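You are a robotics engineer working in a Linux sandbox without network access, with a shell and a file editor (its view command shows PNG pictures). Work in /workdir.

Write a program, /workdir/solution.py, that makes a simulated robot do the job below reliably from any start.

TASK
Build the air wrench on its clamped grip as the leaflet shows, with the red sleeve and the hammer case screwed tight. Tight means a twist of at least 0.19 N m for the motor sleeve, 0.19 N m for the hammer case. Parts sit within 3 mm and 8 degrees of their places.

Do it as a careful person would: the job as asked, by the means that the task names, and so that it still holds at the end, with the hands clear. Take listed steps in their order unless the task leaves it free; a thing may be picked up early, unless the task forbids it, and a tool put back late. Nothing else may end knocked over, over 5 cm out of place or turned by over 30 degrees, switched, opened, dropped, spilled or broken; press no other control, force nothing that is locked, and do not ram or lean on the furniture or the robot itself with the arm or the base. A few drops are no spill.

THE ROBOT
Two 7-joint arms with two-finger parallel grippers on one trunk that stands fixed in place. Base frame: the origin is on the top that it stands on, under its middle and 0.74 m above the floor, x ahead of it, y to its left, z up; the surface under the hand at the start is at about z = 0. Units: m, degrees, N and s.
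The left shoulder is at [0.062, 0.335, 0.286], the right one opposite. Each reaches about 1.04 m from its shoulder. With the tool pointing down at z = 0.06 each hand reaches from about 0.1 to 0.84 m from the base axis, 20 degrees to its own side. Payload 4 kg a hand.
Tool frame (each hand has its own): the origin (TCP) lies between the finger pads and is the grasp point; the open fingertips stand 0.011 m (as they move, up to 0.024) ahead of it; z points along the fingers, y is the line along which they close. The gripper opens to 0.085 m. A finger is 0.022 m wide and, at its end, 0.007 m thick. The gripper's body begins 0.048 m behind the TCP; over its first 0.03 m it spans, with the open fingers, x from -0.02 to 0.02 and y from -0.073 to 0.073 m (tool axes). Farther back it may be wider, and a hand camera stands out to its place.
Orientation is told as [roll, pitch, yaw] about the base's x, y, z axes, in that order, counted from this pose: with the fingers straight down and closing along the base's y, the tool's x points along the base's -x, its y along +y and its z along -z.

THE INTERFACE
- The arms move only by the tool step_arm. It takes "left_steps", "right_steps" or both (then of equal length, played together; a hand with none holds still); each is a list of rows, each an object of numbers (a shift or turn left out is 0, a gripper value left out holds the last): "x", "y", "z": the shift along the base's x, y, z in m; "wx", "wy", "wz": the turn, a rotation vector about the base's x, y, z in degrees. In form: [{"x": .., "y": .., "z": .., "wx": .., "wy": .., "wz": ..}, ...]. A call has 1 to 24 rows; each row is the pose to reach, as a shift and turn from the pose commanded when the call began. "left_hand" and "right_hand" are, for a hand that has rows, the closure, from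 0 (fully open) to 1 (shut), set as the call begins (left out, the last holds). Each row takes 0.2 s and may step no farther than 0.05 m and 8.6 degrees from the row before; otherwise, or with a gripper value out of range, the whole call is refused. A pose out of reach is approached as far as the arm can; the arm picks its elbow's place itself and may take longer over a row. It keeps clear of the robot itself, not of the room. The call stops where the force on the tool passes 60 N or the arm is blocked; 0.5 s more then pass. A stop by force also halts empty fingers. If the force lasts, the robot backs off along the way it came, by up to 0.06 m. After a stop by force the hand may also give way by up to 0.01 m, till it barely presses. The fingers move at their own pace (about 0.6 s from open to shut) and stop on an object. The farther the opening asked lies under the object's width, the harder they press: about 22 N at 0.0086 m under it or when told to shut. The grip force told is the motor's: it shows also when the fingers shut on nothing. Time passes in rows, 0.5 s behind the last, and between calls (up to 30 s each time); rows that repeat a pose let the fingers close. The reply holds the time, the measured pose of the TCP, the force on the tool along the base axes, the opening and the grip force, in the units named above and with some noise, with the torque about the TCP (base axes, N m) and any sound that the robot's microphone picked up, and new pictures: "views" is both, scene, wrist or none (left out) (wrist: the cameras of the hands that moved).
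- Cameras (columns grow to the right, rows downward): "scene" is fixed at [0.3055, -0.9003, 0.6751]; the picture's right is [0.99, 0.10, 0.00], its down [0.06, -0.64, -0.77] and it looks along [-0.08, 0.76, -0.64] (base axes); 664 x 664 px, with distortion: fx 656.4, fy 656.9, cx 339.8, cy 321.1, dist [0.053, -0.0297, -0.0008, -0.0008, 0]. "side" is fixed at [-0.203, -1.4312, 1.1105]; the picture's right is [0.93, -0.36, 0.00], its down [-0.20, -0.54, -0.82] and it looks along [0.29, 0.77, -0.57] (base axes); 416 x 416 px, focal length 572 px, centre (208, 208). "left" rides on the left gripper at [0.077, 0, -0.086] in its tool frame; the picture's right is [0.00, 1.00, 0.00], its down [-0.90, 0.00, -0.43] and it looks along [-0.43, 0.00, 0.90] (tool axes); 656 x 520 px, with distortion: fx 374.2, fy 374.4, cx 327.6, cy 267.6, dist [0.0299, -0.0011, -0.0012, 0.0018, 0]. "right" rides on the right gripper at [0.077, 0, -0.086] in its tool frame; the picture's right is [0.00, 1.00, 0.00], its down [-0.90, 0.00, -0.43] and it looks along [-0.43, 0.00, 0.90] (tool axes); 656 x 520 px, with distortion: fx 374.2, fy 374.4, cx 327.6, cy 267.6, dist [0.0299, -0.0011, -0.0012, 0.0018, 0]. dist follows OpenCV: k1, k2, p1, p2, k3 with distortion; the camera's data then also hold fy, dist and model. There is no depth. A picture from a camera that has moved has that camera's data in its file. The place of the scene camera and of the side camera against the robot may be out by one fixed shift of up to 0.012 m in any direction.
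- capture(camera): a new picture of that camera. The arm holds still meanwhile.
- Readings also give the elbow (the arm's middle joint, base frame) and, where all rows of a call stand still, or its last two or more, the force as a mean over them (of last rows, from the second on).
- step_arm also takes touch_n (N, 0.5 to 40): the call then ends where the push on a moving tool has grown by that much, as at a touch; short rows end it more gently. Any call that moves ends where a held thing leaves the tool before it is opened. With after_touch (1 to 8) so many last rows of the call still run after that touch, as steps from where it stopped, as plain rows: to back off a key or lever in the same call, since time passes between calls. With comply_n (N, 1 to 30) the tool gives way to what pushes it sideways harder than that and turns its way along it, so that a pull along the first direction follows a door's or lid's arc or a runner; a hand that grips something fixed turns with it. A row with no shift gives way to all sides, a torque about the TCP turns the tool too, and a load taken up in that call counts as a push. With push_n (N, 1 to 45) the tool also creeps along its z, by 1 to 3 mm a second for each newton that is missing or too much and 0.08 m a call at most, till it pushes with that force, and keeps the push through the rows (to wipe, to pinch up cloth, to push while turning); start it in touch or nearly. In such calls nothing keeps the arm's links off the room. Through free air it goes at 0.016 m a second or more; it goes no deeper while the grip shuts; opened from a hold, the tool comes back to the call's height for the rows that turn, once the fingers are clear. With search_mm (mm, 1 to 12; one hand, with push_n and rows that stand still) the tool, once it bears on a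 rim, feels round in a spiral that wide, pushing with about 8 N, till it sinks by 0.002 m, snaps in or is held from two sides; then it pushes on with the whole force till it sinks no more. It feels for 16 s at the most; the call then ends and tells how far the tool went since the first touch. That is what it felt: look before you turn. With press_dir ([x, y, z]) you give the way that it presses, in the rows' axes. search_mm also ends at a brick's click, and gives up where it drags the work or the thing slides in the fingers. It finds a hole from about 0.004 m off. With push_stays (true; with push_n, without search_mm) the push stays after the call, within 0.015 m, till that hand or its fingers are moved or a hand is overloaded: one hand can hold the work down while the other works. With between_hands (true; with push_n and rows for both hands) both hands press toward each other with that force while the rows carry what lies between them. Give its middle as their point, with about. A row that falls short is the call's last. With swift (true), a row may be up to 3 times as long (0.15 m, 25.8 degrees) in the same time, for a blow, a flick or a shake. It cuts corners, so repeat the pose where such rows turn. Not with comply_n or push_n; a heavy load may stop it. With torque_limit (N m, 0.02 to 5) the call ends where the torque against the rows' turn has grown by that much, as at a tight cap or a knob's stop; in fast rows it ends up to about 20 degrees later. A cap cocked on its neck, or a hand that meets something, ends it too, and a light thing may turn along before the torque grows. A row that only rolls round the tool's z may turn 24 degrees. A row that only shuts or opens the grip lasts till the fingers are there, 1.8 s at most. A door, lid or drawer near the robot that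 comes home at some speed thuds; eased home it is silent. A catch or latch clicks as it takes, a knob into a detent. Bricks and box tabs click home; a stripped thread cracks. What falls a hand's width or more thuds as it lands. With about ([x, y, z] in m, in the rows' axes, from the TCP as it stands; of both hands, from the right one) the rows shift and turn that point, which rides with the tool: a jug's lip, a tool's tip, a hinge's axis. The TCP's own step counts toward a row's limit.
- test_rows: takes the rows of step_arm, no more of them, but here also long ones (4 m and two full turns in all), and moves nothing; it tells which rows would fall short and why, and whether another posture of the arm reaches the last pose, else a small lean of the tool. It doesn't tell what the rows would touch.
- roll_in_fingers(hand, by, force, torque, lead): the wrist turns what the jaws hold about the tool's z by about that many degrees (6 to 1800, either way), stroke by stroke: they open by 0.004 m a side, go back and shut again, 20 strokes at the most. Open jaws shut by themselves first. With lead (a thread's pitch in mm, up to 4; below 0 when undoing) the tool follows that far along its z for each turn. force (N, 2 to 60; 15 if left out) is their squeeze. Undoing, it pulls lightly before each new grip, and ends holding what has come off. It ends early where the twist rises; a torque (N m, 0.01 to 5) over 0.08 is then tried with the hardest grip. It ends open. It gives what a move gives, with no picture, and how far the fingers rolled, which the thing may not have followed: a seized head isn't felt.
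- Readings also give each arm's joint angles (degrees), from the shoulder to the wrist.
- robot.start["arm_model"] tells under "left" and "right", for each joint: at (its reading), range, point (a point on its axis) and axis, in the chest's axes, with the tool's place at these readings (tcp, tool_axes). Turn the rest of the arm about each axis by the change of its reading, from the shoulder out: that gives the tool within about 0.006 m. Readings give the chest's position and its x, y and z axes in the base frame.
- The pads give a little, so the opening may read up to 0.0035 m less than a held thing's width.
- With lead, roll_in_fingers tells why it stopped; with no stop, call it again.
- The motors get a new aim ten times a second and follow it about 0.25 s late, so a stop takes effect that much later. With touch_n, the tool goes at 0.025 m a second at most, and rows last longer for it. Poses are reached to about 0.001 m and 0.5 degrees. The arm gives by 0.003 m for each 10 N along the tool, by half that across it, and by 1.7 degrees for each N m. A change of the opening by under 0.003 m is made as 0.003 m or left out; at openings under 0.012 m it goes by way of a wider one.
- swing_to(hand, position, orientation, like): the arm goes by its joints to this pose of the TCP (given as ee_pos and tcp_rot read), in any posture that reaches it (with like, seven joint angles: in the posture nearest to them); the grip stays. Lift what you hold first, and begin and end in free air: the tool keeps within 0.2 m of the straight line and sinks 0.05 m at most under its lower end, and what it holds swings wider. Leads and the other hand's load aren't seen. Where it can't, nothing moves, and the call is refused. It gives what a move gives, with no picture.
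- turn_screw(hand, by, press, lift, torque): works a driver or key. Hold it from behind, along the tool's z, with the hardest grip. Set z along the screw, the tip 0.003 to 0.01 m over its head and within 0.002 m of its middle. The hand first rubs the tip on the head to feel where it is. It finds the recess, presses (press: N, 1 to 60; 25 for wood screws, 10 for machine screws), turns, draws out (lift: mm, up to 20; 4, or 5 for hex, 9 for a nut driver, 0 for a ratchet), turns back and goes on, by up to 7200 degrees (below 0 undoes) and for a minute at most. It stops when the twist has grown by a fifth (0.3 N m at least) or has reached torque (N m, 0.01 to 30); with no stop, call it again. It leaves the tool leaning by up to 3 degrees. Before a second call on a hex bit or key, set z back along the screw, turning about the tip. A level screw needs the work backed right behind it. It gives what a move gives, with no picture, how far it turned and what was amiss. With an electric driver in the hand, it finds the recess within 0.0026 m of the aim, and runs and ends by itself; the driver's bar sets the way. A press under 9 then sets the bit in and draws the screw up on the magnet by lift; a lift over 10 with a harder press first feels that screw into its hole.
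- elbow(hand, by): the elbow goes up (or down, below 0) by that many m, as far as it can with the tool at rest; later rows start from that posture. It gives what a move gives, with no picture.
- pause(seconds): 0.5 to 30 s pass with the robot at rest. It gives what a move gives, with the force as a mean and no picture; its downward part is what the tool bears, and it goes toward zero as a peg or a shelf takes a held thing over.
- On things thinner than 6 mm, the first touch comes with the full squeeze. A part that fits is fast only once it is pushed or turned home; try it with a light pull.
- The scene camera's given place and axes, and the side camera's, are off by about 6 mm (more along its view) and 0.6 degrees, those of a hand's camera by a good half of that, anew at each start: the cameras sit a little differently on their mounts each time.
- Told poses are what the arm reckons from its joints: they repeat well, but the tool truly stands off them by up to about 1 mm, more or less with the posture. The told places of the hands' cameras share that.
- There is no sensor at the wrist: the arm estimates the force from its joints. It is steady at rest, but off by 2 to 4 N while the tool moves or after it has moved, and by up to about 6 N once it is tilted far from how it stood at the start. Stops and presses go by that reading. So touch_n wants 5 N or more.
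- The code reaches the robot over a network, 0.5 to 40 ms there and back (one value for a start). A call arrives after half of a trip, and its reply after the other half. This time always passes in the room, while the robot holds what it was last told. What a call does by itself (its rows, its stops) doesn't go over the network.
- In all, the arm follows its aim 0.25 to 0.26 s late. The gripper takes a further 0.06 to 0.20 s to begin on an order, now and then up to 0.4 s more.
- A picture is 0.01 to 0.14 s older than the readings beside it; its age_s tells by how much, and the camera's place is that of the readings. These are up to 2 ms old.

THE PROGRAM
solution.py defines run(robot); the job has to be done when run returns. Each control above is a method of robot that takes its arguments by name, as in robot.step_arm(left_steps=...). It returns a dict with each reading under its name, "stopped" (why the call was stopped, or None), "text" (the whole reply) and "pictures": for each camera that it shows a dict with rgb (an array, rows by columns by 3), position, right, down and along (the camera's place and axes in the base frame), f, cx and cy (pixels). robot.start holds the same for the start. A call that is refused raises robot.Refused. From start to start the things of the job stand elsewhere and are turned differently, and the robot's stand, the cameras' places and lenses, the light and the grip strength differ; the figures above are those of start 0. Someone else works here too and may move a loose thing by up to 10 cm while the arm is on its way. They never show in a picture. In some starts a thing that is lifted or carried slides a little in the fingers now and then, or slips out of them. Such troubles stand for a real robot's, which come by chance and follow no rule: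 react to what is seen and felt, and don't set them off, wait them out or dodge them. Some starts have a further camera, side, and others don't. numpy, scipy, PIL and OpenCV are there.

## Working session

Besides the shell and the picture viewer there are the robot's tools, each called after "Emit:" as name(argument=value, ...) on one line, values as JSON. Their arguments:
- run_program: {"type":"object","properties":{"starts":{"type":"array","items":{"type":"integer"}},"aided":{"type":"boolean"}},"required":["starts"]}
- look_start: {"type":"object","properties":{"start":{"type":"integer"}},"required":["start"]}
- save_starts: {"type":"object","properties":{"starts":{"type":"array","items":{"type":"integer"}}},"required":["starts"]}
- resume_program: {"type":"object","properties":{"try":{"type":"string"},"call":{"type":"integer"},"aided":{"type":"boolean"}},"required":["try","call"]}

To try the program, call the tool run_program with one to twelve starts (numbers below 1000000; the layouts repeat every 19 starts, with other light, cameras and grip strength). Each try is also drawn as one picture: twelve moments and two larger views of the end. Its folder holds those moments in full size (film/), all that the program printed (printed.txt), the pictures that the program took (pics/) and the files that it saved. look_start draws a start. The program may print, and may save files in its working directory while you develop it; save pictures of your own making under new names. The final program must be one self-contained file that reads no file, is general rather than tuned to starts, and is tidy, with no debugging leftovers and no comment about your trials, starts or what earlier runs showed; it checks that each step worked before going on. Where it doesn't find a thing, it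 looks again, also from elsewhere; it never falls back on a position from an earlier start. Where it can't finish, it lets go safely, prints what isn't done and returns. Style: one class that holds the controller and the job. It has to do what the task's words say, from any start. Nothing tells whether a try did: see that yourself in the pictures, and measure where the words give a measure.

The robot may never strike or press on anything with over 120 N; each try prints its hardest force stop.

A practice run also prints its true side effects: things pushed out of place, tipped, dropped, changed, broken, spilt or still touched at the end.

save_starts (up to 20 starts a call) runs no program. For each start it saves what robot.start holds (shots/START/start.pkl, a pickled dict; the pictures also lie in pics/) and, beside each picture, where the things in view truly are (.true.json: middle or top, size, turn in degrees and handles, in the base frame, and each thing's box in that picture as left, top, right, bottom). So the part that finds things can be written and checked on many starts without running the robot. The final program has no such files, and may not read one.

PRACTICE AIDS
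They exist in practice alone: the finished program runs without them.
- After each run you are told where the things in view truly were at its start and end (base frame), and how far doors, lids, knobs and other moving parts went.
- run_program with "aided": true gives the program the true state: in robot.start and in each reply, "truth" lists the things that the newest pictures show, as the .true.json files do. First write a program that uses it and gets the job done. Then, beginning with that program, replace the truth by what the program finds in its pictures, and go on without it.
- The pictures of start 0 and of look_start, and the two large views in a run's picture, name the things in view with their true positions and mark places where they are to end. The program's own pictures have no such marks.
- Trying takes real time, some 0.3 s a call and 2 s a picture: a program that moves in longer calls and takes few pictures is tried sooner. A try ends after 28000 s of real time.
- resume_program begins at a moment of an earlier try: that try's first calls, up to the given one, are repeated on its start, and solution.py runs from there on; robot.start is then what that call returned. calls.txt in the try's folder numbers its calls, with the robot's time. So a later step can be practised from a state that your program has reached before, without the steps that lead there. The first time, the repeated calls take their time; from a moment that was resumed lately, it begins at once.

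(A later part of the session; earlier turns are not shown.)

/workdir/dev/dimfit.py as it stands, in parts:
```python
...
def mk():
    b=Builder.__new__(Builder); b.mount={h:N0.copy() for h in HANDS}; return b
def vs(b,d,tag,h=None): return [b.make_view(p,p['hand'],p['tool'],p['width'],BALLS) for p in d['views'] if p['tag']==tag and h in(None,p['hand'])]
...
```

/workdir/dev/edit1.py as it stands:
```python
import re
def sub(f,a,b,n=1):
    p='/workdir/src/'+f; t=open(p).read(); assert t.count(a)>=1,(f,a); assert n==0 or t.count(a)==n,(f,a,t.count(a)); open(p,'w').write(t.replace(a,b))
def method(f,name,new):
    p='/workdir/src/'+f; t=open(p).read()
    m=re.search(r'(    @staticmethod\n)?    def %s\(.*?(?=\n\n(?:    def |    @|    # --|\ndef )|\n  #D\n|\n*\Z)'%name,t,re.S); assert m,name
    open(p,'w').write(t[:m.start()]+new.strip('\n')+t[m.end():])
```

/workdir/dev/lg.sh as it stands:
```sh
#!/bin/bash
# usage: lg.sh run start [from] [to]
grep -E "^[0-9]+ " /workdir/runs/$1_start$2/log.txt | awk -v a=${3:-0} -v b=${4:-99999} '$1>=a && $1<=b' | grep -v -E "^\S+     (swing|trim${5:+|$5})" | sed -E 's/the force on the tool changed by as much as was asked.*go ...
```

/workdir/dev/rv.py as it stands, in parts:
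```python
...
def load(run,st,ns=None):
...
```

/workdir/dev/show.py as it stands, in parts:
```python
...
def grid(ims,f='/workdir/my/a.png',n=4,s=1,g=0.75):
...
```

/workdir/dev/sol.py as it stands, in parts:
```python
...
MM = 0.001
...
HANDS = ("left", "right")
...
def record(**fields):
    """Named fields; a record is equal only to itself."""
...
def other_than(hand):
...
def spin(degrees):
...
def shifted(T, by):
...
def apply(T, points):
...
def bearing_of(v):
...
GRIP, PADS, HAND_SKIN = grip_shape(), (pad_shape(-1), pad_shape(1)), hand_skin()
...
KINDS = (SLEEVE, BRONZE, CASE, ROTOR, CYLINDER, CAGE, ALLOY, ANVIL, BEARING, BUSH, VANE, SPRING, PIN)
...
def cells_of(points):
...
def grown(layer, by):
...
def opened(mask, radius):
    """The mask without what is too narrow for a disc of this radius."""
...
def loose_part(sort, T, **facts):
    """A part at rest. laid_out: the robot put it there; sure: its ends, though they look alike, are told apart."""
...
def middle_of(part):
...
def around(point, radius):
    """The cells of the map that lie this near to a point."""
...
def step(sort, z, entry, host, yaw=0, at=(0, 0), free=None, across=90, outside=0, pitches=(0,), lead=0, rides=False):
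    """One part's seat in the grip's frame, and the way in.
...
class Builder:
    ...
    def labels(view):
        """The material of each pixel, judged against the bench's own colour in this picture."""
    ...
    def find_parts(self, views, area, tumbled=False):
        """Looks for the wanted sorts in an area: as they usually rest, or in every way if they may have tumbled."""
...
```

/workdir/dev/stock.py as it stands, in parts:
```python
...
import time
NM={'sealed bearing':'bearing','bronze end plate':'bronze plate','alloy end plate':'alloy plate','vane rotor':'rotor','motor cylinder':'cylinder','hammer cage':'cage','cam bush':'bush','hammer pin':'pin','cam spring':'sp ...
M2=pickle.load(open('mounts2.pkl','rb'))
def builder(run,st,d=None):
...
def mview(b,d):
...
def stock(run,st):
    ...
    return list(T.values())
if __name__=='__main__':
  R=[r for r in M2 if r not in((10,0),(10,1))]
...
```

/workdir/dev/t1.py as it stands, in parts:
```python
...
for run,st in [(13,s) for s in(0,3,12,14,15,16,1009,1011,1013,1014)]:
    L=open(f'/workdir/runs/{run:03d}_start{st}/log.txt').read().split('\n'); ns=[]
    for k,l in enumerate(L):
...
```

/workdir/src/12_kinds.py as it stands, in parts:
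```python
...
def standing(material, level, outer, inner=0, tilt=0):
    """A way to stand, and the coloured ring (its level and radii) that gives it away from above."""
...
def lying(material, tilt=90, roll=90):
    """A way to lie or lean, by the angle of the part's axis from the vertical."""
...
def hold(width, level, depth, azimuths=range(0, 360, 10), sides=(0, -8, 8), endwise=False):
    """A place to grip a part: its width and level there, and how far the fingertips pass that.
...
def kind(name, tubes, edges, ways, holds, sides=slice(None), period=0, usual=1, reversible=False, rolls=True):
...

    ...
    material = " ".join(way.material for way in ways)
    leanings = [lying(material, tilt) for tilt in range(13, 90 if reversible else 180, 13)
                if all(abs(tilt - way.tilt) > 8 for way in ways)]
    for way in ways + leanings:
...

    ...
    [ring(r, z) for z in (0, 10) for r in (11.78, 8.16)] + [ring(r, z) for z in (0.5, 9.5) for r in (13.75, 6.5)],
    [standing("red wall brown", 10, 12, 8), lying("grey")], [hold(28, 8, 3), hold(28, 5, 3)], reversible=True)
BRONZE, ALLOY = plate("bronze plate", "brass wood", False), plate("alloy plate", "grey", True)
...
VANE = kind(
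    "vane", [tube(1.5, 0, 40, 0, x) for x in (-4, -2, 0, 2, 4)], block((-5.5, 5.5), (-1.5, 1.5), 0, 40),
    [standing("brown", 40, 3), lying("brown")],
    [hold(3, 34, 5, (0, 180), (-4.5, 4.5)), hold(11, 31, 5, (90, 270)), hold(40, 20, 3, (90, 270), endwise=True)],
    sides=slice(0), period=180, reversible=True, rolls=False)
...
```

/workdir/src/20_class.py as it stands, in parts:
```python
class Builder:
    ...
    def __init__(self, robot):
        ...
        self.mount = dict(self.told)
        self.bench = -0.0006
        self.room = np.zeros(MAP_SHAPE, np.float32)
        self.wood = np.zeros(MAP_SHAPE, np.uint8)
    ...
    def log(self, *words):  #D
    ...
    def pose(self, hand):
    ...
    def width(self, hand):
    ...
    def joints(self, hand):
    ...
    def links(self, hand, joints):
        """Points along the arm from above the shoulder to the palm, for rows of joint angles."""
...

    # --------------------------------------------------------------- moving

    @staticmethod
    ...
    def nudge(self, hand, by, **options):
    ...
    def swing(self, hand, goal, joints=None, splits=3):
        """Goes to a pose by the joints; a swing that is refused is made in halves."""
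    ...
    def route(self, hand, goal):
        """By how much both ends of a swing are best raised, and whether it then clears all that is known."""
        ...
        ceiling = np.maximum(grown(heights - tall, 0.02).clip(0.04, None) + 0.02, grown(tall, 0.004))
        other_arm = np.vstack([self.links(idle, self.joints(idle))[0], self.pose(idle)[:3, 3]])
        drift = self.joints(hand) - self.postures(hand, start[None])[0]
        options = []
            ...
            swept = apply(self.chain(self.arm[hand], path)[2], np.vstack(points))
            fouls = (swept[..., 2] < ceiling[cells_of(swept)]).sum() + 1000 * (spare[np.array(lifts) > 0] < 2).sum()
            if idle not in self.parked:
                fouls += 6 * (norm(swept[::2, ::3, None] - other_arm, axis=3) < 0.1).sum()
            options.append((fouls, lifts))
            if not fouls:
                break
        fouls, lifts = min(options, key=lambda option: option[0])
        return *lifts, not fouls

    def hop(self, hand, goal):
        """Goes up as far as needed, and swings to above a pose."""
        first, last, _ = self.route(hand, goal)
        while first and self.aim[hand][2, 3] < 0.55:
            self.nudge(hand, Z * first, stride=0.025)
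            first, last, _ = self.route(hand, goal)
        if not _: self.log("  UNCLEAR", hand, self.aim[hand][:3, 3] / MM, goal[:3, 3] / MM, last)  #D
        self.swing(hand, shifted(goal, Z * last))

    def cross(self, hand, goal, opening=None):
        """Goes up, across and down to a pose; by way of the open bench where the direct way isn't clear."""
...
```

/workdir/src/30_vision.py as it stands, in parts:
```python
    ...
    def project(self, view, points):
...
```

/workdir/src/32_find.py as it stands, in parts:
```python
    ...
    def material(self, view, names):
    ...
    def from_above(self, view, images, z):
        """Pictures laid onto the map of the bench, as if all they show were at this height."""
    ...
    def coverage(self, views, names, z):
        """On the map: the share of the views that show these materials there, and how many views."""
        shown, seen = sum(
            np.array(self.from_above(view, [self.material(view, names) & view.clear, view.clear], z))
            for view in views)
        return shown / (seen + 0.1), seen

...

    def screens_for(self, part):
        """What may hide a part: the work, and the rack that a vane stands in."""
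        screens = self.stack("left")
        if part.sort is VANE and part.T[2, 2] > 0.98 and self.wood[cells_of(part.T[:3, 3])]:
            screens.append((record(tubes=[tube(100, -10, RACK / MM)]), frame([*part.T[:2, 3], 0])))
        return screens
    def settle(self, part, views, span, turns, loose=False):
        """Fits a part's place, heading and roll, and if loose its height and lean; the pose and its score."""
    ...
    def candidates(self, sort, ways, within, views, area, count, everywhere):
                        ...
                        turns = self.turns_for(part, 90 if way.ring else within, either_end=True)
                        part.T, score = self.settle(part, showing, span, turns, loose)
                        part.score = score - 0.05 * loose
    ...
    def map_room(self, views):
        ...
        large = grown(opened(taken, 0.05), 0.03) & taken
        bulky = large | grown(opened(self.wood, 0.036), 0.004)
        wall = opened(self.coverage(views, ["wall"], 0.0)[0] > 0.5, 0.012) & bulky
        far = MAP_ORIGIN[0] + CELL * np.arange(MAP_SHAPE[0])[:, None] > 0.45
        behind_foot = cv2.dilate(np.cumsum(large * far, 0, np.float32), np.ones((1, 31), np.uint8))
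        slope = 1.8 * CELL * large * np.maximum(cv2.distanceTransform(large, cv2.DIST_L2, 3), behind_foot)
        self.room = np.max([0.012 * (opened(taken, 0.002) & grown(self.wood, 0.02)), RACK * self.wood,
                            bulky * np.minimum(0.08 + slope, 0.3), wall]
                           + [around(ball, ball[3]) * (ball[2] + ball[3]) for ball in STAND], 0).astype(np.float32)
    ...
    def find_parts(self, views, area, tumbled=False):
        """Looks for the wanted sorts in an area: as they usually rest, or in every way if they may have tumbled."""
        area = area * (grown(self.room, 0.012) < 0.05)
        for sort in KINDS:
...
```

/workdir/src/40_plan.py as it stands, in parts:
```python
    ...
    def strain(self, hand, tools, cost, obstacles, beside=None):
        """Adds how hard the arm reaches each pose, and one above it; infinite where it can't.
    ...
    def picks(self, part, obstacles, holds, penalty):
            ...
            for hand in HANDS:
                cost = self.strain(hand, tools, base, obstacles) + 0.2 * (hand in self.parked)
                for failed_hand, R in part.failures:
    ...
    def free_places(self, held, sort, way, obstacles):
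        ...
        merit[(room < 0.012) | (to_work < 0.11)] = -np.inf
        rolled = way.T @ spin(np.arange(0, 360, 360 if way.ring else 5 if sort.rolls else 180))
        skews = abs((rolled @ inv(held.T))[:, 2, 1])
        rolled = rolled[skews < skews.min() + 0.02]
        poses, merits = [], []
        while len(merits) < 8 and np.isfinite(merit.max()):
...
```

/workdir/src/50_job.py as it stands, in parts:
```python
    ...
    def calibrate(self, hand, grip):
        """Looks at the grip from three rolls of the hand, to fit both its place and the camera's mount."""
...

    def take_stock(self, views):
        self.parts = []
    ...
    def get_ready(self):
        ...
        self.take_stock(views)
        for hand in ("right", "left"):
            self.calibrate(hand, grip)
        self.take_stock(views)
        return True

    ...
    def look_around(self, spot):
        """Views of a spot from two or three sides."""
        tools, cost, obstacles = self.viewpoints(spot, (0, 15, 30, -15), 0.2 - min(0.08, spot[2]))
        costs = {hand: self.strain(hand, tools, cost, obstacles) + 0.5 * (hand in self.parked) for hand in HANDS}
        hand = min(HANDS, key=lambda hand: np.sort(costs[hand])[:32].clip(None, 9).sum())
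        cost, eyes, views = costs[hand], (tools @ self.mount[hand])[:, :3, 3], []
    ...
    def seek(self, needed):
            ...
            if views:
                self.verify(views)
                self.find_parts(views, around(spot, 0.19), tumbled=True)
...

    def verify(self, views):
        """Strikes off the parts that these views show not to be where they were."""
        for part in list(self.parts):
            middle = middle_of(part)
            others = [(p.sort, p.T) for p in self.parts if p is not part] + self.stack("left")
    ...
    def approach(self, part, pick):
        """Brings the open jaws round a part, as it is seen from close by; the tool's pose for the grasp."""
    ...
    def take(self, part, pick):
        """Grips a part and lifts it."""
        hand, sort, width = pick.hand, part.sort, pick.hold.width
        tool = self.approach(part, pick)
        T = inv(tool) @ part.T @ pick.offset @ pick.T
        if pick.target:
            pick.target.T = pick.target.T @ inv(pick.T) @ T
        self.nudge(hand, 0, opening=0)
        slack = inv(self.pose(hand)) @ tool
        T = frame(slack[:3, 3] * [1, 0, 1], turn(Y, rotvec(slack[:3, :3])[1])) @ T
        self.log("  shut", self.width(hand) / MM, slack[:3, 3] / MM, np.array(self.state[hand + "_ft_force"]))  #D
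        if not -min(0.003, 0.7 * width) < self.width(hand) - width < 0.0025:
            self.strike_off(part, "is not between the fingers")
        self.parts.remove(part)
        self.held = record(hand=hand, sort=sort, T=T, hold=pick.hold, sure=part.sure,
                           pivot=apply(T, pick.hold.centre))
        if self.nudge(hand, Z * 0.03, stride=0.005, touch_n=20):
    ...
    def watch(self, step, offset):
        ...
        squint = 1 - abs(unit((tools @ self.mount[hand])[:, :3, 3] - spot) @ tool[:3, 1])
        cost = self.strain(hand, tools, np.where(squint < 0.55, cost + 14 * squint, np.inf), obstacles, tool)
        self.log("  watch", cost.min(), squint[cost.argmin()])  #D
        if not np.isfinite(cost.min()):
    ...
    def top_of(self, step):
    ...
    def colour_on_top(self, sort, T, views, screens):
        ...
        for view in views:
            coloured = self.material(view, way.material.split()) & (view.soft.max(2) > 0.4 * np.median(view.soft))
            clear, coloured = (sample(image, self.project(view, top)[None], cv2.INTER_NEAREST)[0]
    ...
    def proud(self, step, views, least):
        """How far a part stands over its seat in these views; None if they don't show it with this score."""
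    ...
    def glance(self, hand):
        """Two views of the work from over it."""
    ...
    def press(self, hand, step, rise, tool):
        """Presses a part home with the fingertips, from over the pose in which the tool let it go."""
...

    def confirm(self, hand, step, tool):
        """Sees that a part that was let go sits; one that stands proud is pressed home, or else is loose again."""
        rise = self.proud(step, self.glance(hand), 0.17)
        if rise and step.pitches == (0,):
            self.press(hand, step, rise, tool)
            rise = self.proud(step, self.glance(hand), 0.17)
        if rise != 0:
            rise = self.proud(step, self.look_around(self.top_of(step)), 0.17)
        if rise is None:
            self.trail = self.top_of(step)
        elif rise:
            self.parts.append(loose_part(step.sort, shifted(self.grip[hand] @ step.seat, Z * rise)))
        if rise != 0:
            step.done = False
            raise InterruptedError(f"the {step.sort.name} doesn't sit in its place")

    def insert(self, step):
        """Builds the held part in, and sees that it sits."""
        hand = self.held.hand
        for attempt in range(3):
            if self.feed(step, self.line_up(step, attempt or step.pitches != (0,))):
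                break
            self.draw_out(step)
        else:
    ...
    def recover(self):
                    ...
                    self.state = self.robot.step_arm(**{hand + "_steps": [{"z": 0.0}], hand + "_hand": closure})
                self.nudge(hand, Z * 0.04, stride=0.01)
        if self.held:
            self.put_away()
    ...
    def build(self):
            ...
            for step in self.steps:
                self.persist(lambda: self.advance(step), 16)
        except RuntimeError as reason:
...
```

```bash
cd /workdir/dev; python3 - <<'E'
from edit1 import *
# route / hop / recover
sub('20_class.py','''        other_arm = np.vstack([self.links(idle, self.joints(idle))[0], self.pose(idle)[:3, 3]])
''','')
sub('20_class.py','''            fouls = (swept[..., 2] < ceiling[cells_of(swept)]).sum() + 1000 * (spare[np.array(lifts) > 0] < 2).sum()
            if idle not in self.parked:
                fouls += 6 * (norm(swept[::2, ::3, None] - other_arm, axis=3) < 0.1).sum()
            options.append((fouls, lifts))
            if not fouls:
                break
        fouls, lifts = min(options, key=lambda option: option[0])
        return *lifts, not fouls
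''','''            fouls = (swept[..., 2] < ceiling[cells_of(swept)]).sum() + 1e6 * (spare[np.array(lifts) > 0] < 5).sum()
            if idle not in self.parked:
                fouls += 6 * (self.distance_to(idle, swept[::2, ::3]) < 0.1).sum()
            if not fouls:
                return *lifts, True
            options.append((fouls + 100 * sum(lifts), lifts))
        return *min(options)[1], False
''')
method('20_class.py','hop','''    def hop(self, hand, goal):
        """Goes up as far as needed, and swings to above a pose."""
        for again in (False, True):
            first, last, clear = self.route(hand, goal)
            if not first or again and not clear:
                break
            self.nudge(hand, Z * first, stride=0.025)
        if not clear: self.log("  UNCLEAR", hand, self.aim[hand][:3, 3] / MM, goal[:3, 3] / MM, last)  #D
        self.swing(hand, shifted(goal, Z * last))
''')
sub('20_class.py','''    # --------------------------------------------------------------- moving
''','''    def distance_to(self, hand, points):
        """How far points are from the middle line of an arm as it stands."""
        arm = np.vstack([self.links(hand, self.joints(hand))[0], self.pose(hand)[:3, 3]])
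        return norm(points[..., None, :] - arm, axis=-1).min(-1)

    # --------------------------------------------------------------- moving
''')
sub('50_job.py','''        cost = self.strain(hand, tools, np.where(squint < 0.55, cost + 14 * squint, np.inf), obstacles, tool)
''','''        apart = self.distance_to(holder, apply(tools, HAND_SKIN[::2])).min(1) > 0.104
        cost = self.strain(hand, tools, np.where(apart & (squint < 0.55), cost + 14 * squint, np.inf), obstacles, tool)
''')
sub('50_job.py','''                self.nudge(hand, Z * 0.04, stride=0.01)
''','''                if self.aim[hand][2, 3] < 0.26:
                    self.nudge(hand, Z * 0.04, stride=0.01)
''')
# vane colours and ways
sub('12_kinds.py','[standing("brown", 40, 3), lying("brown")],','[standing("brown red", 40, 3), lying("brown red"), lying("brown red", roll=0)],')
sub('50_job.py','''            coloured = self.material(view, way.material.split()) & (view.soft.max(2) > 0.4 * np.median(view.soft))''','''            lit = view.soft.max(2) > 0.4 * np.median(view.soft)
            coloured = self.material(view, [*way.material.split(), "wood"]) & lit''')
# leaflet slope
sub('32_find.py','''        bulky = large | grown(opened(self.wood, 0.036), 0.004)
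        wall = opened(self.coverage(views, ["wall"], 0.0)[0] > 0.5, 0.012) & bulky
''','''        stocked = grown(opened(self.wood, 0.036), 0.004)
        wall = opened(self.coverage(views, ["wall"], 0.0)[0] > 0.5, 0.012) & (large | stocked)
''')
sub('32_find.py','''        slope = 1.8 * CELL * large * np.maximum(cv2.distanceTransform(large, cv2.DIST_L2, 3), behind_foot)
''','''        slope = 0.03 + 1.8 * CELL * np.maximum(cv2.distanceTransform(large, cv2.DIST_L2, 3), behind_foot)
''')
sub('32_find.py','''bulky * np.minimum(0.08 + slope, 0.3), wall]''','''0.08 * grown(stocked, 0.01), large * np.minimum(slope, 0.3), wall]''')
sub('32_find.py','''area = area * (grown(self.room, 0.012) < 0.05)''','''area = area * (grown(self.room, 0.004) < 0.03)''')
# rack prior
sub('32_find.py','''        if part.sort is VANE and part.T[2, 2] > 0.98 and self.wood[cells_of(part.T[:3, 3])]:
''','''        if self.in_rack(part):
''')
sub('32_find.py','''    def screens_for(self, part):''','''    def in_rack(self, part):
        return part.sort is VANE and part.T[2, 2] > 0.98 and part.T[2, 3] < 0.01 and self.wood[cells_of(part.T[:3, 3])]

    def across_rack(self, point):
        """The heading of the slots of the rack at a point: square to its length."""
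        racks = cv2.connectedComponents(self.wood)[1]
        cells = np.argwhere(racks == racks[cells_of(point)])
        return bearing_of(np.linalg.eigh(np.cov(cells.T))[1][:, 0])

    def screens_for(self, part):''')
sub('32_find.py','''                        part.T, score = self.settle(part, showing, span, turns, loose)''','''                        if self.in_rack(part):
                            part.T, turns = part.T @ spin(self.across_rack(part.T[:3, 3])), [0]
                        part.T, score = self.settle(part, showing, span, turns, loose)''')
# verify only near by
sub('50_job.py','self.verify(views)','self.verify(views, spot)')
sub('50_job.py','''    def verify(self, views):
        """Strikes off the parts that these views show not to be where they were."""
        for part in list(self.parts):
''','''    def verify(self, views, spot):
        """Strikes off the parts near a spot that these views show not to be where they were."""
        for part in [part for part in self.parts if norm(middle_of(part) - spot) < 0.15]:
''')
# set-down rolls
sub('40_plan.py','''360 if way.ring else 5 if sort.rolls else 180))
        skews = abs((rolled @ inv(held.T))[:, 2, 1])
        rolled = rolled[skews < skews.min() + 0.02]
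''','''360 if way.ring else 5 if sort.rolls else 90))
        skews = abs((rolled @ inv(held.T))[:, 2, 1])
        rolled = rolled[skews < skews.min() + 0.02]
        rolled = shifted(rolled, -np.outer(apply(rolled, sort.skin)[..., 2].min(1), Z))
''')
# dazzled camera
sub('20_class.py','''        self.bench = -0.0006
''','''        self.dazzled = None
        self.bench = -0.0006
''')
sub('32_find.py','''        shown, seen = sum(
            np.array(self.from_above(view, [self.material(view, names) & view.clear, view.clear], z))
            for view in views)
''','''        shown, seen = sum(
            np.array(self.from_above(view, [self.material(view, names) & view.clear, view.clear], z))
            * (0.2 if view.hand == self.dazzled and "bench" not in names else 1) for view in views)
''')
sub('50_job.py','''        for hand in ("right", "left"):
            self.calibrate(hand, grip)
        self.take_stock(views)
''','''        for hand in ("right", "left"):
            self.calibrate(hand, grip)
        self.take_stock(views + self.stand_in(views))
''')
sub('50_job.py','''    def take_stock(self, views):''','''    def stand_in(self, views):
        """Where one camera is too bright to tell colours, views of its side of the bench by the other."""
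        glare = {hand: np.mean([view.soft.max(2) > 250 for view in views if view.hand == hand]) for hand in HANDS}
        worse = max(HANDS, key=glare.get)
        self.dazzled = worse if glare[worse] > 0.22 + glare[other_than(worse)] else None
        self.log("glare", glare["left"], glare["right"])  #D
        sides = {"left": (0.05, 0.28), "right": (-0.18, -0.38), None: ()}
        return [view for y in sides[self.dazzled] for view in self.look_around(np.array([0.31, y, 0]))]

    def reluctance(self, hand):
        """The cost of calling on a hand that is at rest or sees badly."""
        return 0.3 * (hand in self.parked) + 3 * (hand == self.dazzled)

    def take_stock(self, views):''')
sub('50_job.py','''+ 0.5 * (hand in self.parked) for hand in HANDS}''','''+ 2 * self.reluctance(hand) for hand in HANDS}''')
sub('50_job.py','''.clip(None, 9).sum())''','''.clip(None, 12).sum())''')
sub('40_plan.py','''+ 0.2 * (hand in self.parked)''','''+ self.reluctance(hand)''')
# gripped by the other faces
sub('50_job.py','''        hand, sort, width = pick.hand, part.sort, pick.hold.width
        tool = self.approach(part, pick)
        T = inv(tool) @ part.T @ pick.offset @ pick.T
        if pick.target:
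            pick.target.T = pick.target.T @ inv(pick.T) @ T
        self.nudge(hand, 0, opening=0)
''','''        hand, sort, grip = pick.hand, part.sort, pick.hold
        tool = self.approach(part, pick)
        T = inv(tool) @ part.T @ pick.offset @ pick.T
        self.nudge(hand, 0, opening=0)
        if pick.target:
            pick.target.T = pick.target.T @ inv(pick.T) @ T
            if sort is VANE and grip in sort.holds[:2] and (self.width(hand) < 0.007) != (grip.width < 0.007):
                grip, T, pick.target.T = sort.holds[grip is sort.holds[0]], T @ spin(90), pick.target.T @ spin(90)
''')
sub('50_job.py','''        if not -min(0.003, 0.7 * width) < self.width(hand) - width < 0.0025:''','''        if not -min(0.003, 0.7 * grip.width) < self.width(hand) - grip.width < 0.0025:''')
sub('50_job.py','''        self.held = record(hand=hand, sort=sort, T=T, hold=pick.hold, sure=part.sure,
                           pivot=apply(T, pick.hold.centre))''','''        self.held = record(hand=hand, sort=sort, T=T, hold=grip, sure=part.sure, pivot=apply(T, grip.centre))''')
sub('50_job.py','''        """Grips a part and lifts it."""''','''        """Grips a part and lifts it. A lying vane may turn out to be held by its faces, not its edges, or so round."""''')
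E
sed -i 's/b.mount={h:N0.copy() for h in HANDS}; return b/b.mount={h:N0.copy() for h in HANDS}; b.dazzled=None; return b/' dimfit.py; python3 build.py; python3 stock.py
```

```text
11 0 6s miss []
11 1 6s miss []
11 3 5s miss []
11 12 7s miss [] slee?22
11 13 6s miss []
11 14 6s miss []
11 15 6s miss []
11 16 6s miss []
11 17 6s miss []
11 18 6s miss [] | vane 25/55 d4 y-0
13 1009 6s miss []
13 1011 6s miss []
13 1012 7s miss []
13 1013 5s miss ['bearing', 'vane', 'vane', 'vane', 'vane', 'vane', 'vane', 'bearing']
13 1014 5s miss []
10 8 5s miss []
13 0 5s miss []
13 3 5s miss []
13 12 6s miss [] slee?22 | vane 29/64 d5 y1
13 14 5s miss []
13 15 5s miss []
13 16 5s miss []
13 18 5s miss [] | vane 23/67 d4 y0
```

```bash
cd /workdir/dev; cat > seektest.py <<'E'
from stock import *
import re
def seeks(run,st):
    L=open(f'/workdir/runs/{run:03d}_start{st}/log.txt').read().split('\n')
    for k,l in enumerate(L):
        m=re.match(r"(\d+) SEEK (\[.*?\]) \[(.*)\]",l)
        if m:
            ns=[]
            for x in L[k+1:k+14]:
                if ' look ' in x: ns.append(int(x.split()[-1]))
                elif not re.search('swing|DETOUR|UNCLEAR|REFUSED',x): break
            yield int(m[1]),eval(m[2]),np.array(m[3].split(),float)*MM,ns[:3]
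def test(run,st,only=None,show=False):
    b,V,D=stock(run,st); S=[s for s in seeks(run,st) if s[3] and (not only or s[0] in only)]; D=load(run,st,sum((s[3] for s in S),[])); last=None
    for t,names,spot,ns in S:
        d=D[ns[-1]]; truth=[x for x in d['truth'] if norm(np.array(x['centre'][:2])-spot[:2])<.15 and x['name'] in NM]
        for s,(n,seat) in zip(b.steps,d['stack']+[(None,None)]*20): s.done=n is not None
        G=b.grip['left']; loose=[x for x in truth if norm(np.array(x['centre'][:2])-G[:2,3])>.02]
        odd=[x for x in loose if x['tilt']>3 and x['name'] not in('drive anvil','motor sleeve')]
        key=[(x['centre'],x['tilt']) for x in odd]
        if not odd or key==last: continue
        last=key
        b.parts=[loose_part(KN[n],T) for n,_,T in d['parts']]
        b.parts=[p for p in b.parts if norm(middle_of(p)-spot)>.15 or p.sort.name in('case','anvil','sleeve') or any(NM[x['name']]==p.sort.name and x not in odd and norm(middle_of(p)-x['centre'])<.006 for x in loose)]
        known=list(b.parts); b.wanted=lambda:[k for k in KINDS for _ in range(sum(NM[x['name']]==k.name for x in loose if x in odd or not any(norm(middle_of(p)-x['centre'])<.006 for p in known))-sum(p.sort is k and not any(p is q for q in known) for p in b.parts))]
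        W=[mview(b,D[n]) for n in ns]; t0=time.time(); b.find_parts(W,around(spot,.19),True); o=f'{st} t{t} n{ns[0]} {time.time()-t0:.0f}s'
        for x in odd:
            c=[p for p in b.parts[len(known):] if p.sort.name==NM[x['name']]]
            o+=f" | {NM[x['name']]} {np.array(x['centre'])*1e3} t{x['tilt']}".replace('. ',' ')
            if c:
                p=min(c,key=lambda p:norm(middle_of(p)-x['centre'])); o+=' -> %s t%.0f s%.2f m%.2f'%(np.round((middle_of(p)-x['centre'])*1e3),math.degrees(math.acos(min(1,abs(p.T[2,2])))),p.score,p.merit)
                if p.sort is VANE: o+=' r%.1f'%abs(p.T[2,0])
            else: o+=' -> NONE'
        print(o,flush=True)
if __name__=='__main__':
    for st in sys.argv[1:]: test(13,int(st))
E
(python3 seektest.py 1009 1012 3 > t0.txt 2>&1 &) ; python3 seektest.py 1011 1014 2>&1 | sed -E 's/ +/ /g'; sleep 45; sed -E 's/ +/ /g' t0.txt
```

```text
1011 t356 n44 4s | vane [307 76 2.] t90 -> [-1. 0. -1.] t90 s0.44 m0.72 r0.0
1011 t567 n71 5s | vane [311 284 2.] t90 -> [-0. -0. -1.] t90 s0.42 m0.75 r0.0
1011 t636 n77 5s | vane [223 109 2.] t90 -> [-0. -0. -1.] t90 s0.45 m0.72 r0.0
1014 t366 n42 6s | vane [421 223 2.] t90 -> [-1. 1. -1.] t90 s0.46 m0.79 r0.0
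1014 t443 n50 6s | vane [367 221 18.] t90 -> [ 2. -1. -1.] t90 s0.40 m0.88 r0.0 | vane [421 223 2.] t90 -> [ 1. -1. -1.] t90 s0.46 m0.76 r0.0
1014 t582 n67 5s | vane [377 184 21.] t90 -> [ 1. -1. 0.] t90 s0.36 m0.82 r1.0 | vane [421 223 2.] t90 -> [ 1. -0. -1.] t90 s0.47 m0.77 r0.0
1014 t632 n71 6s | vane [376 181 21.] t90 -> [-1. 1. 0.] t90 s0.35 m0.82 r1.0 | vane [421 223 2.] t90 -> [-1. 1. -1.] t90 s0.45 m0.79 r0.0
1014 t726 n78 7s | vane [379 185 21.] t90 -> [-0. 0. 0.] t90 s0.36 m0.76 r1.0 | vane [421 223 2.] t90 -> [-1. 1. -1.] t90 s0.46 m0.79 r0.0
1014 t785 n82 7s | vane [380 193 21.] t90 -> [-1. 1. 0.] t90 s0.37 m0.75 r1.0 | vane [421 223 2.] t90 -> [-1. 1. -1.] t90 s0.45 m0.79 r0.0
1014 t840 n86 7s | vane [380 195 21.] t90 -> [ 1. -1. 0.] t90 s0.37 m0.76 r1.0 | vane [421 223 2.] t90 -> [ 1. -1. -1.] t90 s0.46 m0.78 r0.0
1014 t927 n94 7s | vane [380 196 21.] t90 -> [ 1. -0. 0.] t90 s0.38 m0.73 r1.0 | vane [421 223 2.] t90 -> [ 1. -1. -1.] t90 s0.46 m0.77 r0.0
1014 t985 n99 7s | vane [380 199 21.] t90 -> [-1. 1. 0.] t90 s0.37 m0.75 r1.0 | vane [421 223 2.] t90 -> [-1. 1. -1.] t90 s0.46 m0.79 r0.0
1009 t356 n42 9s | bearing [318 361 14.] t90 -> [2. 1. 0.] t76 s0.28 m0.76
1009 t491 n58 15s | vane [336 219 15.] t124 -> [ 0. 3. -10.] t90 s0.27 m0.58 r1.0
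1012 t215 n28 25s | rotor [319 -54 28.] t66 -> [ 1. 1. -1.] t66 s0.35 m0.64
1012 t549 n57 18s | vane [307 213 23.] t6 -> [ 1. -18. -6.] t90 s0.30 m0.86 r0.0 | vane [310 193 22.] t71 -> [-2. 2. -5.] t90 s0.30 m0.86 r0.0
1012 t833 n84 7s | vane [261 87 2.] t90 -> [-1. -1. -1.] t90 s0.49 m0.76 r0.0 | vane [315 187 18.] t90 -> [-0. 0. -1.] t90 s0.37 m0.92 r0.0
1012 t852 n87 6s | vane [315 187 18.] t90 -> [ -55. -101. -17.] t90 s0.49 m0.78 r0.0
1012 t934 n90 6s | vane [261 87 2.] t90 -> [-1. -1. -1.] t90 s0.47 m0.76 r0.0 | vane [315 187 18.] t90 -> [-1. 0. -1.] t90 s0.40 m0.92 r0.0
1012 t955 n93 5s | vane [315 187 18.] t90 -> [ -55. -101. -17.] t90 s0.48 m0.79 r0.0
1012 t1077 n100 7s | vane [ 291 -169 2.] t90 -> [ 0. 1. -1.] t90 s0.52 m0.76 r0.0
1012 t1147 n106 5s | vane [405 264 2.] t90 -> [ 0. 0. -1.] t90 s0.49 m0.75 r0.0 | vane [315 187 18.] t90 -> [-0. 0. -1.] t90 s0.46 m0.92 r0.0
1012 t1245 n116 4s | vane [315 187 18.] t90 -> [ 0. 0. -1.] t90 s0.46 m0.92 r0.0
3 t673 n73 2s | pin [ 495 -263 4.] t90 -> [-0. -0. -1.] t90 s0.43 m0.86
```

```bash
cd /workdir/dev; cat > t.py <<'E'
from stock import *
ims=[]
for st,ns,c in((1009,(58,59,60),(.336,.219,.015)),(1012,(57,58,59),(.31,.193,.022)),(1009,(42,43,44),(.318,.361,.014))):
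    b=builder(13,st); D=load(13,st,ns)
    for n in ns:
        v=mview(b,D[n]); u=b.project(v,np.array(c)).astype(int); cr=lambda im:cv2.resize(im[u[1]-45:u[1]+45,u[0]-45:u[0]+45],None,fx=3,fy=3,interpolation=0)
        pal=np.array([(0,120,0),(128,128,128),(0,0,255),(255,255,0),(200,160,90),(120,50,0),(255,0,0),(255,150,200)],np.uint8)
        ims+=[cr(v.soft),cr(pal[b.labels(v)])]
grid(ims,n=6)
E
python3 t.py; ./lg.sh 013 1009 485 760 | grep -E "PICK|FOUND|GONE|MISHAP|seen|shut|SEEK" | cut -c1-130
```

```text
488 MISHAP the vane is not in the fingers
491 SEEK ['vane'] [342.5 207.6]
511   FOUND vane 0.23 0.4654287 [353.8 349.0 17.4] 90.00
511 PICK vane 0.00 [356.5 262.1 22.4] right 3.00 [180.0 0.0 4.5] 1.70 16.00 None
534   seen vane 0.39 [1.3 0.1] [0.0 0.0 3.5]
538   shut 3.20 [0.1 -0.2 0.2] [2.2 0.2 0.6]
555 PICK vane 0.00 [350.6 295.0 22.4] left 3.00 [180.0 0.0 -4.5] 2.08 16.00 None
565   seen vane 0.29 [1.8 0.2] [0.0 0.0 -0.8]
565 MISHAP the vane has moved
568 PICK vane 0.00 [352.2 296.7 22.4] left 3.00 [180.0 0.0 -4.5] 1.90 16.00 None
571   seen vane 0.44 [-0.2 0.3] [0.0 0.0 -0.4]
574   shut 3.20 [0.4 0.1 -0.0] [1.9 -1.4 2.8]
606 MISHAP the vane doesn't sit in its place
625 SEEK ['vane'] [243.8 36.9]
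643 PICK vane 0.00 [340.7 365.5 22.4] left 3.00 [180.0 0.0 -4.5] 2.11 16.00 None
658   seen vane 0.31 [0.7 0.5] [0.0 0.0 2.5]
662   shut 3.20 [-0.1 0.2 0.4] [1.0 -0.4 1.6]Traceback (most recent call last):
  File "/workdir/dev/t.py", line 8, in <module>
    ims+=[cr(v.soft),cr(pal[b.labels(v)])]
          ~~^^^^^^^^
  File "/workdir/dev/t.py", line 6, in <lambda>
    v=mview(b,D[n]); u=b.project(v,np.array(c)).astype(int); cr=lambda im:cv2.resize(im[u[1]-45:u[1]+45,u[0]-45:u[0]+45],None,fx=3,fy=3,interpolation=0)
                                                                          ~~~~~~~~~~^^^^^^^^^^^^^^^^^^^^^^^^^^^^^^^^^^^^^^^^^^^^^^^^^^^^^^^^^^^^^^^^^^^^
cv2.error: OpenCV(4.12.0) /io/opencv/modules/imgproc/src/resize.cpp:4208: error: (-215:Assertion failed) !ssize.empty() in function 'resize'
```

View /workdir/my/a.png

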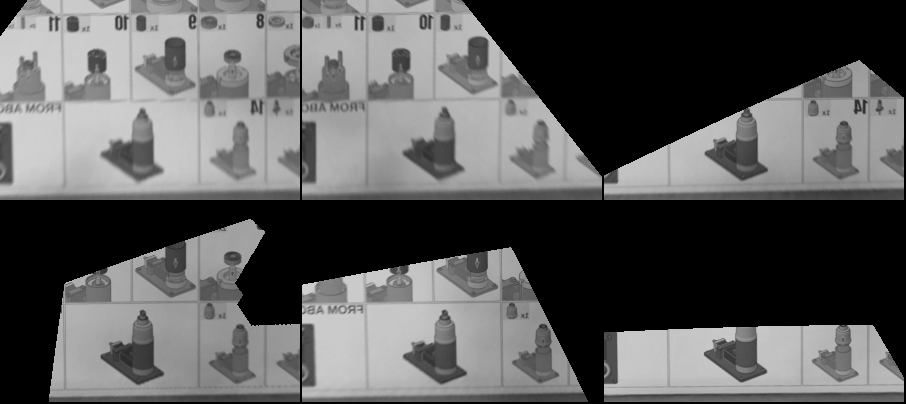

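```bash
cd /workdir/dev; sed -i 's/u=b.project(v,np.array(c)).astype(int)/u=b.project(v,np.array(c)).astype(int).clip(45,[610,474])/' t.py; python3 t.py
```

```text
(no output)
```

View /workdir/my/a.png

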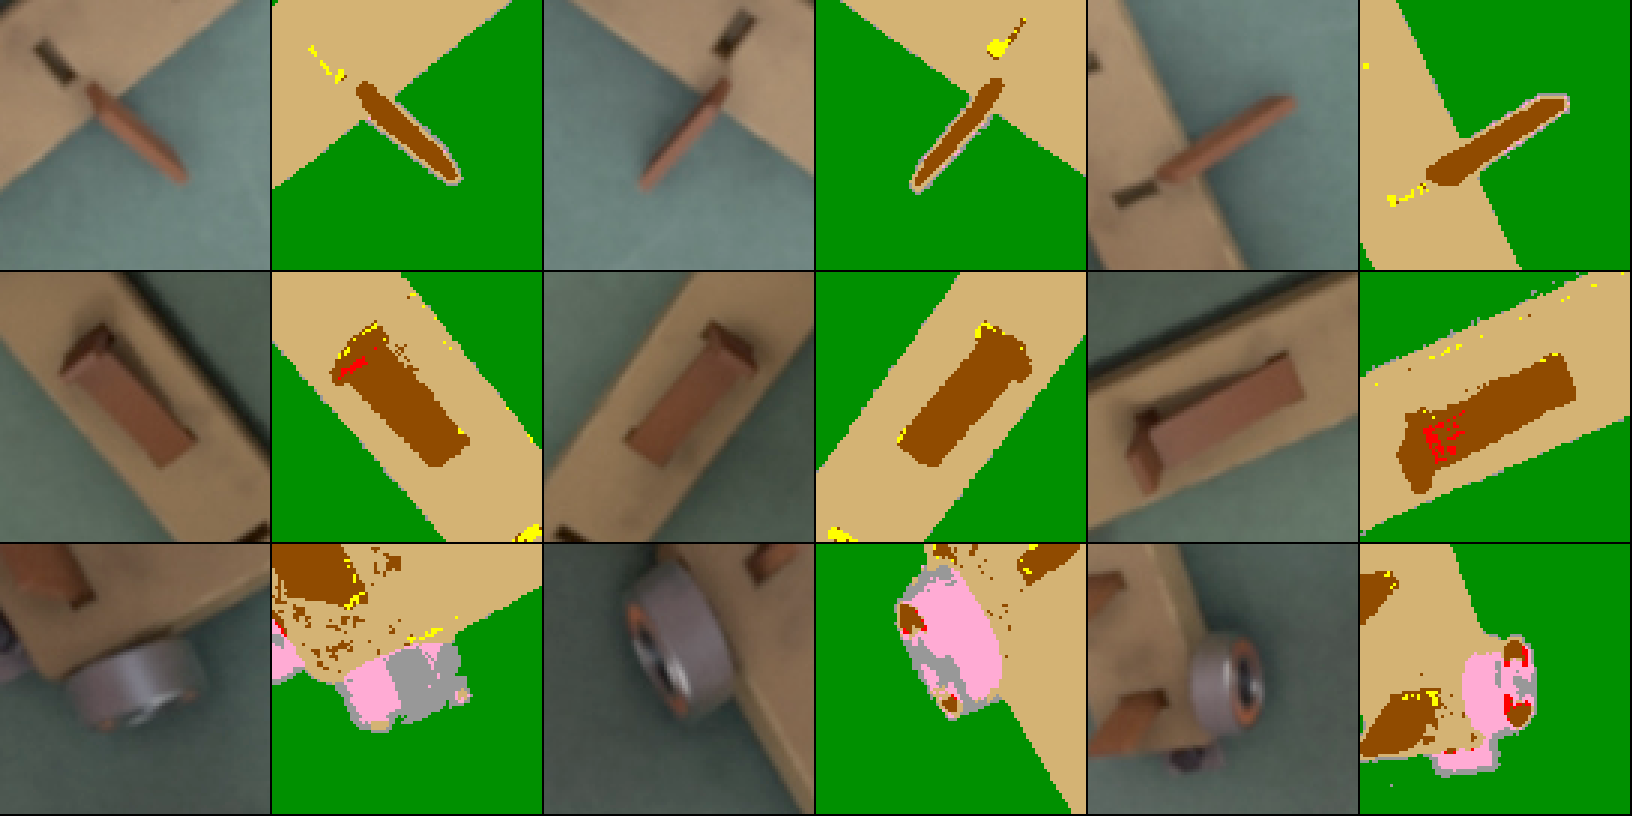

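```bash
cd /workdir/dev; python3 - <<'E'
from edit1 import *
sub('12_kinds.py','lying("grey"','lying("grey wall"',0)
sub('12_kinds.py','''    leanings = [lying(material, tilt) for tilt in range(13, 90 if reversible else 180, 13)
                if all(abs(tilt - way.tilt) > 8 for way in ways)]''','''    leanings = [lying(material, tilt, roll) for tilt in range(13, 90 if reversible else 180, 13)
                for roll in (90, 0)[:2 - rolls] if all(abs(tilt - way.tilt) > 8 for way in ways)]''')
E
python3 build.py; (python3 seektest.py 1012 > t0.txt 2>&1 &) ; python3 seektest.py 1009 2>&1 | sed -E 's/ +/ /g'; sleep 40; sed -E 's/ +/ /g' t0.txt | head -3; t=$(grep "finds no way" ../runs/013_start1011/log.txt | cut -d' ' -f1); ./lg.sh 013 1011 $((t-30)) $((t+30)) | cut -c1-330; grep -h REFUSED ../runs/013_*/log.txt | cut -d' ' -f3- | cut -c1-110 | sed -E 's/[0-9.-]+/N/g' | sort | uniq -c
```

```text
1009 t356 n42 11s | bearing [318 361 14.] t90 -> [-0. 1. -1.] t90 s0.31 m0.75
1009 t491 n58 26s | vane [336 219 15.] t124 -> [-0. 0. -1.] t55 s0.31 m0.72 r0.8
1012 t215 n28 28s | rotor [319 -54 28.] t66 -> [ 1. 1. -1.] t66 s0.35 m0.65
1012 t549 n57 29s | vane [307 213 23.] t6 -> [ 1. -18. -6.] t90 s0.30 m0.86 r0.0 | vane [310 193 22.] t71 -> [-2. 2. -5.] t90 s0.30 m0.86 r0.0
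1012 t833 n84 7s | vane [261 87 2.] t90 -> [-1. -1. -1.] t90 s0.49 m0.76 r0.0 | vane [315 187 18.] t90 -> [-0. 0. -1.] t90 s0.37 m0.92 r0.0
1215     look 121
1215   held 0.53 1
1220   down True [-0.1 0.1 0.7] [-2.0 -0.1 2.1]
1223 PICK sleeve 90.00 [400.0 400.0 29.4] right 60.00 [40.0 -55.0 -8.0] 21.93 73.00 [220.0 180.0 40.4]
1233 REFUSED it found no way there; nothing moved [-31.2 1.7 5.3 97.9 -0.3 80.2 36.3] [80.3 54.8 0.0 35.0 41.9 72.6 -116.6]
1238 REFUSED it found no way there; nothing moved [24.9 28.2 3.4 66.4 20.4 76.4 -39.7] [80.3 54.8 0.0 35.0 41.9 72.6 -116.6]
1240 REFUSED it found no way there; nothing moved [52.9 41.6 2.6 50.4 30.5 74.6 -77.5] [80.3 54.8 0.0 35.0 41.9 72.6 -116.6]
1242 REFUSED it found no way there; nothing moved [67.3 48.4 3.3 42.4 34.8 73.6 -96.5] [80.3 54.8 0.0 35.0 41.9 72.6 -116.6]
1242 MISHAP the right arm finds no way
1243 PICK sleeve 90.00 [400.0 400.0 29.4] right 60.00 [220.0 55.0 8.0] 22.06 73.00 [220.0 180.0 40.4]
1252     look 122
1252   seen sleeve 0.42 [0.4 -2.4] [-0.0 -0.0 0.3]
1257   at [0.5 1.8 -2.2] True False
1259   shut 59.90 [-1.6 -0.1 -2.1] [-0.2 -0.1 4.3]
1262 REFUSED it found no way there; nothing moved [79.4 65.7 -0.9 45.0 49.7 57.5 47.5] [50.5 29.1 0.0 128.7 66.1 -43.0 -25.0]
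1262 REFUSED it found no way there; nothing moved [79.4 65.7 -0.9 45.0 49.7 57.5 47.5] [64.9 47.4 -0.5 86.8 57.9 7.3 11.3]
1272     look 123
1272   held 0.39 1
      8 it found no way there; nothing moved [N N N N N N N] [N N N N N N N
      2 it found no way there; nothing moved [N N N N N N N] [N N N N N N N]
```

```bash
cd /workdir/dev; python3 - <<'E'
from edit1 import *
method('50_job.py','confirm','''    def confirm(self, hand, step, tool):
        """Sees that a part that was let go sits; one that stands proud is pressed home, or else is loose again.

        One that was felt to go in but can't be made out there counts as seated, unless it is seen to lie about.
        """
        rise = self.proud(step, self.glance(hand), 0.17)
        if rise and step.pitches == (0,):
            self.press(hand, step, rise, tool)
            rise = self.proud(step, self.glance(hand), 0.17)
        if rise == 0:
            return
        views, known = self.look_around(self.top_of(step)), len(self.parts)
        rise = self.proud(step, views, 0.17)
        step.done = rise == 0
        if rise:
            self.parts.append(loose_part(step.sort, shifted(self.grip[hand] @ step.seat, Z * rise)))
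        elif rise is None and views:
            self.find_parts(views, around(self.top_of(step), 0.19), tumbled=True)
            self.parts[known:] = [part for part in self.parts[known:] if part.sort is step.sort and part.score > 0.33]
        step.done = len(self.parts) == known
        if not step.done:
            raise InterruptedError(f"the {step.sort.name} doesn't sit in its place")
''')
sub('50_job.py','self.advance(step), 16)','self.advance(step), 24)')
E
python3 build.py run; timeout 900 python3 dry.py 0 2>&1 | tail -12
```

```text
Trying again: the thread doesn't take the sleeve
Trying again: the thread doesn't take the sleeve
0 True 97 looks 12s ["MISHAP the thread doesn'", "MISHAP the thread doesn'", '  watch 6.26455869548744']
[3, 3, 3, 3, 3]
```

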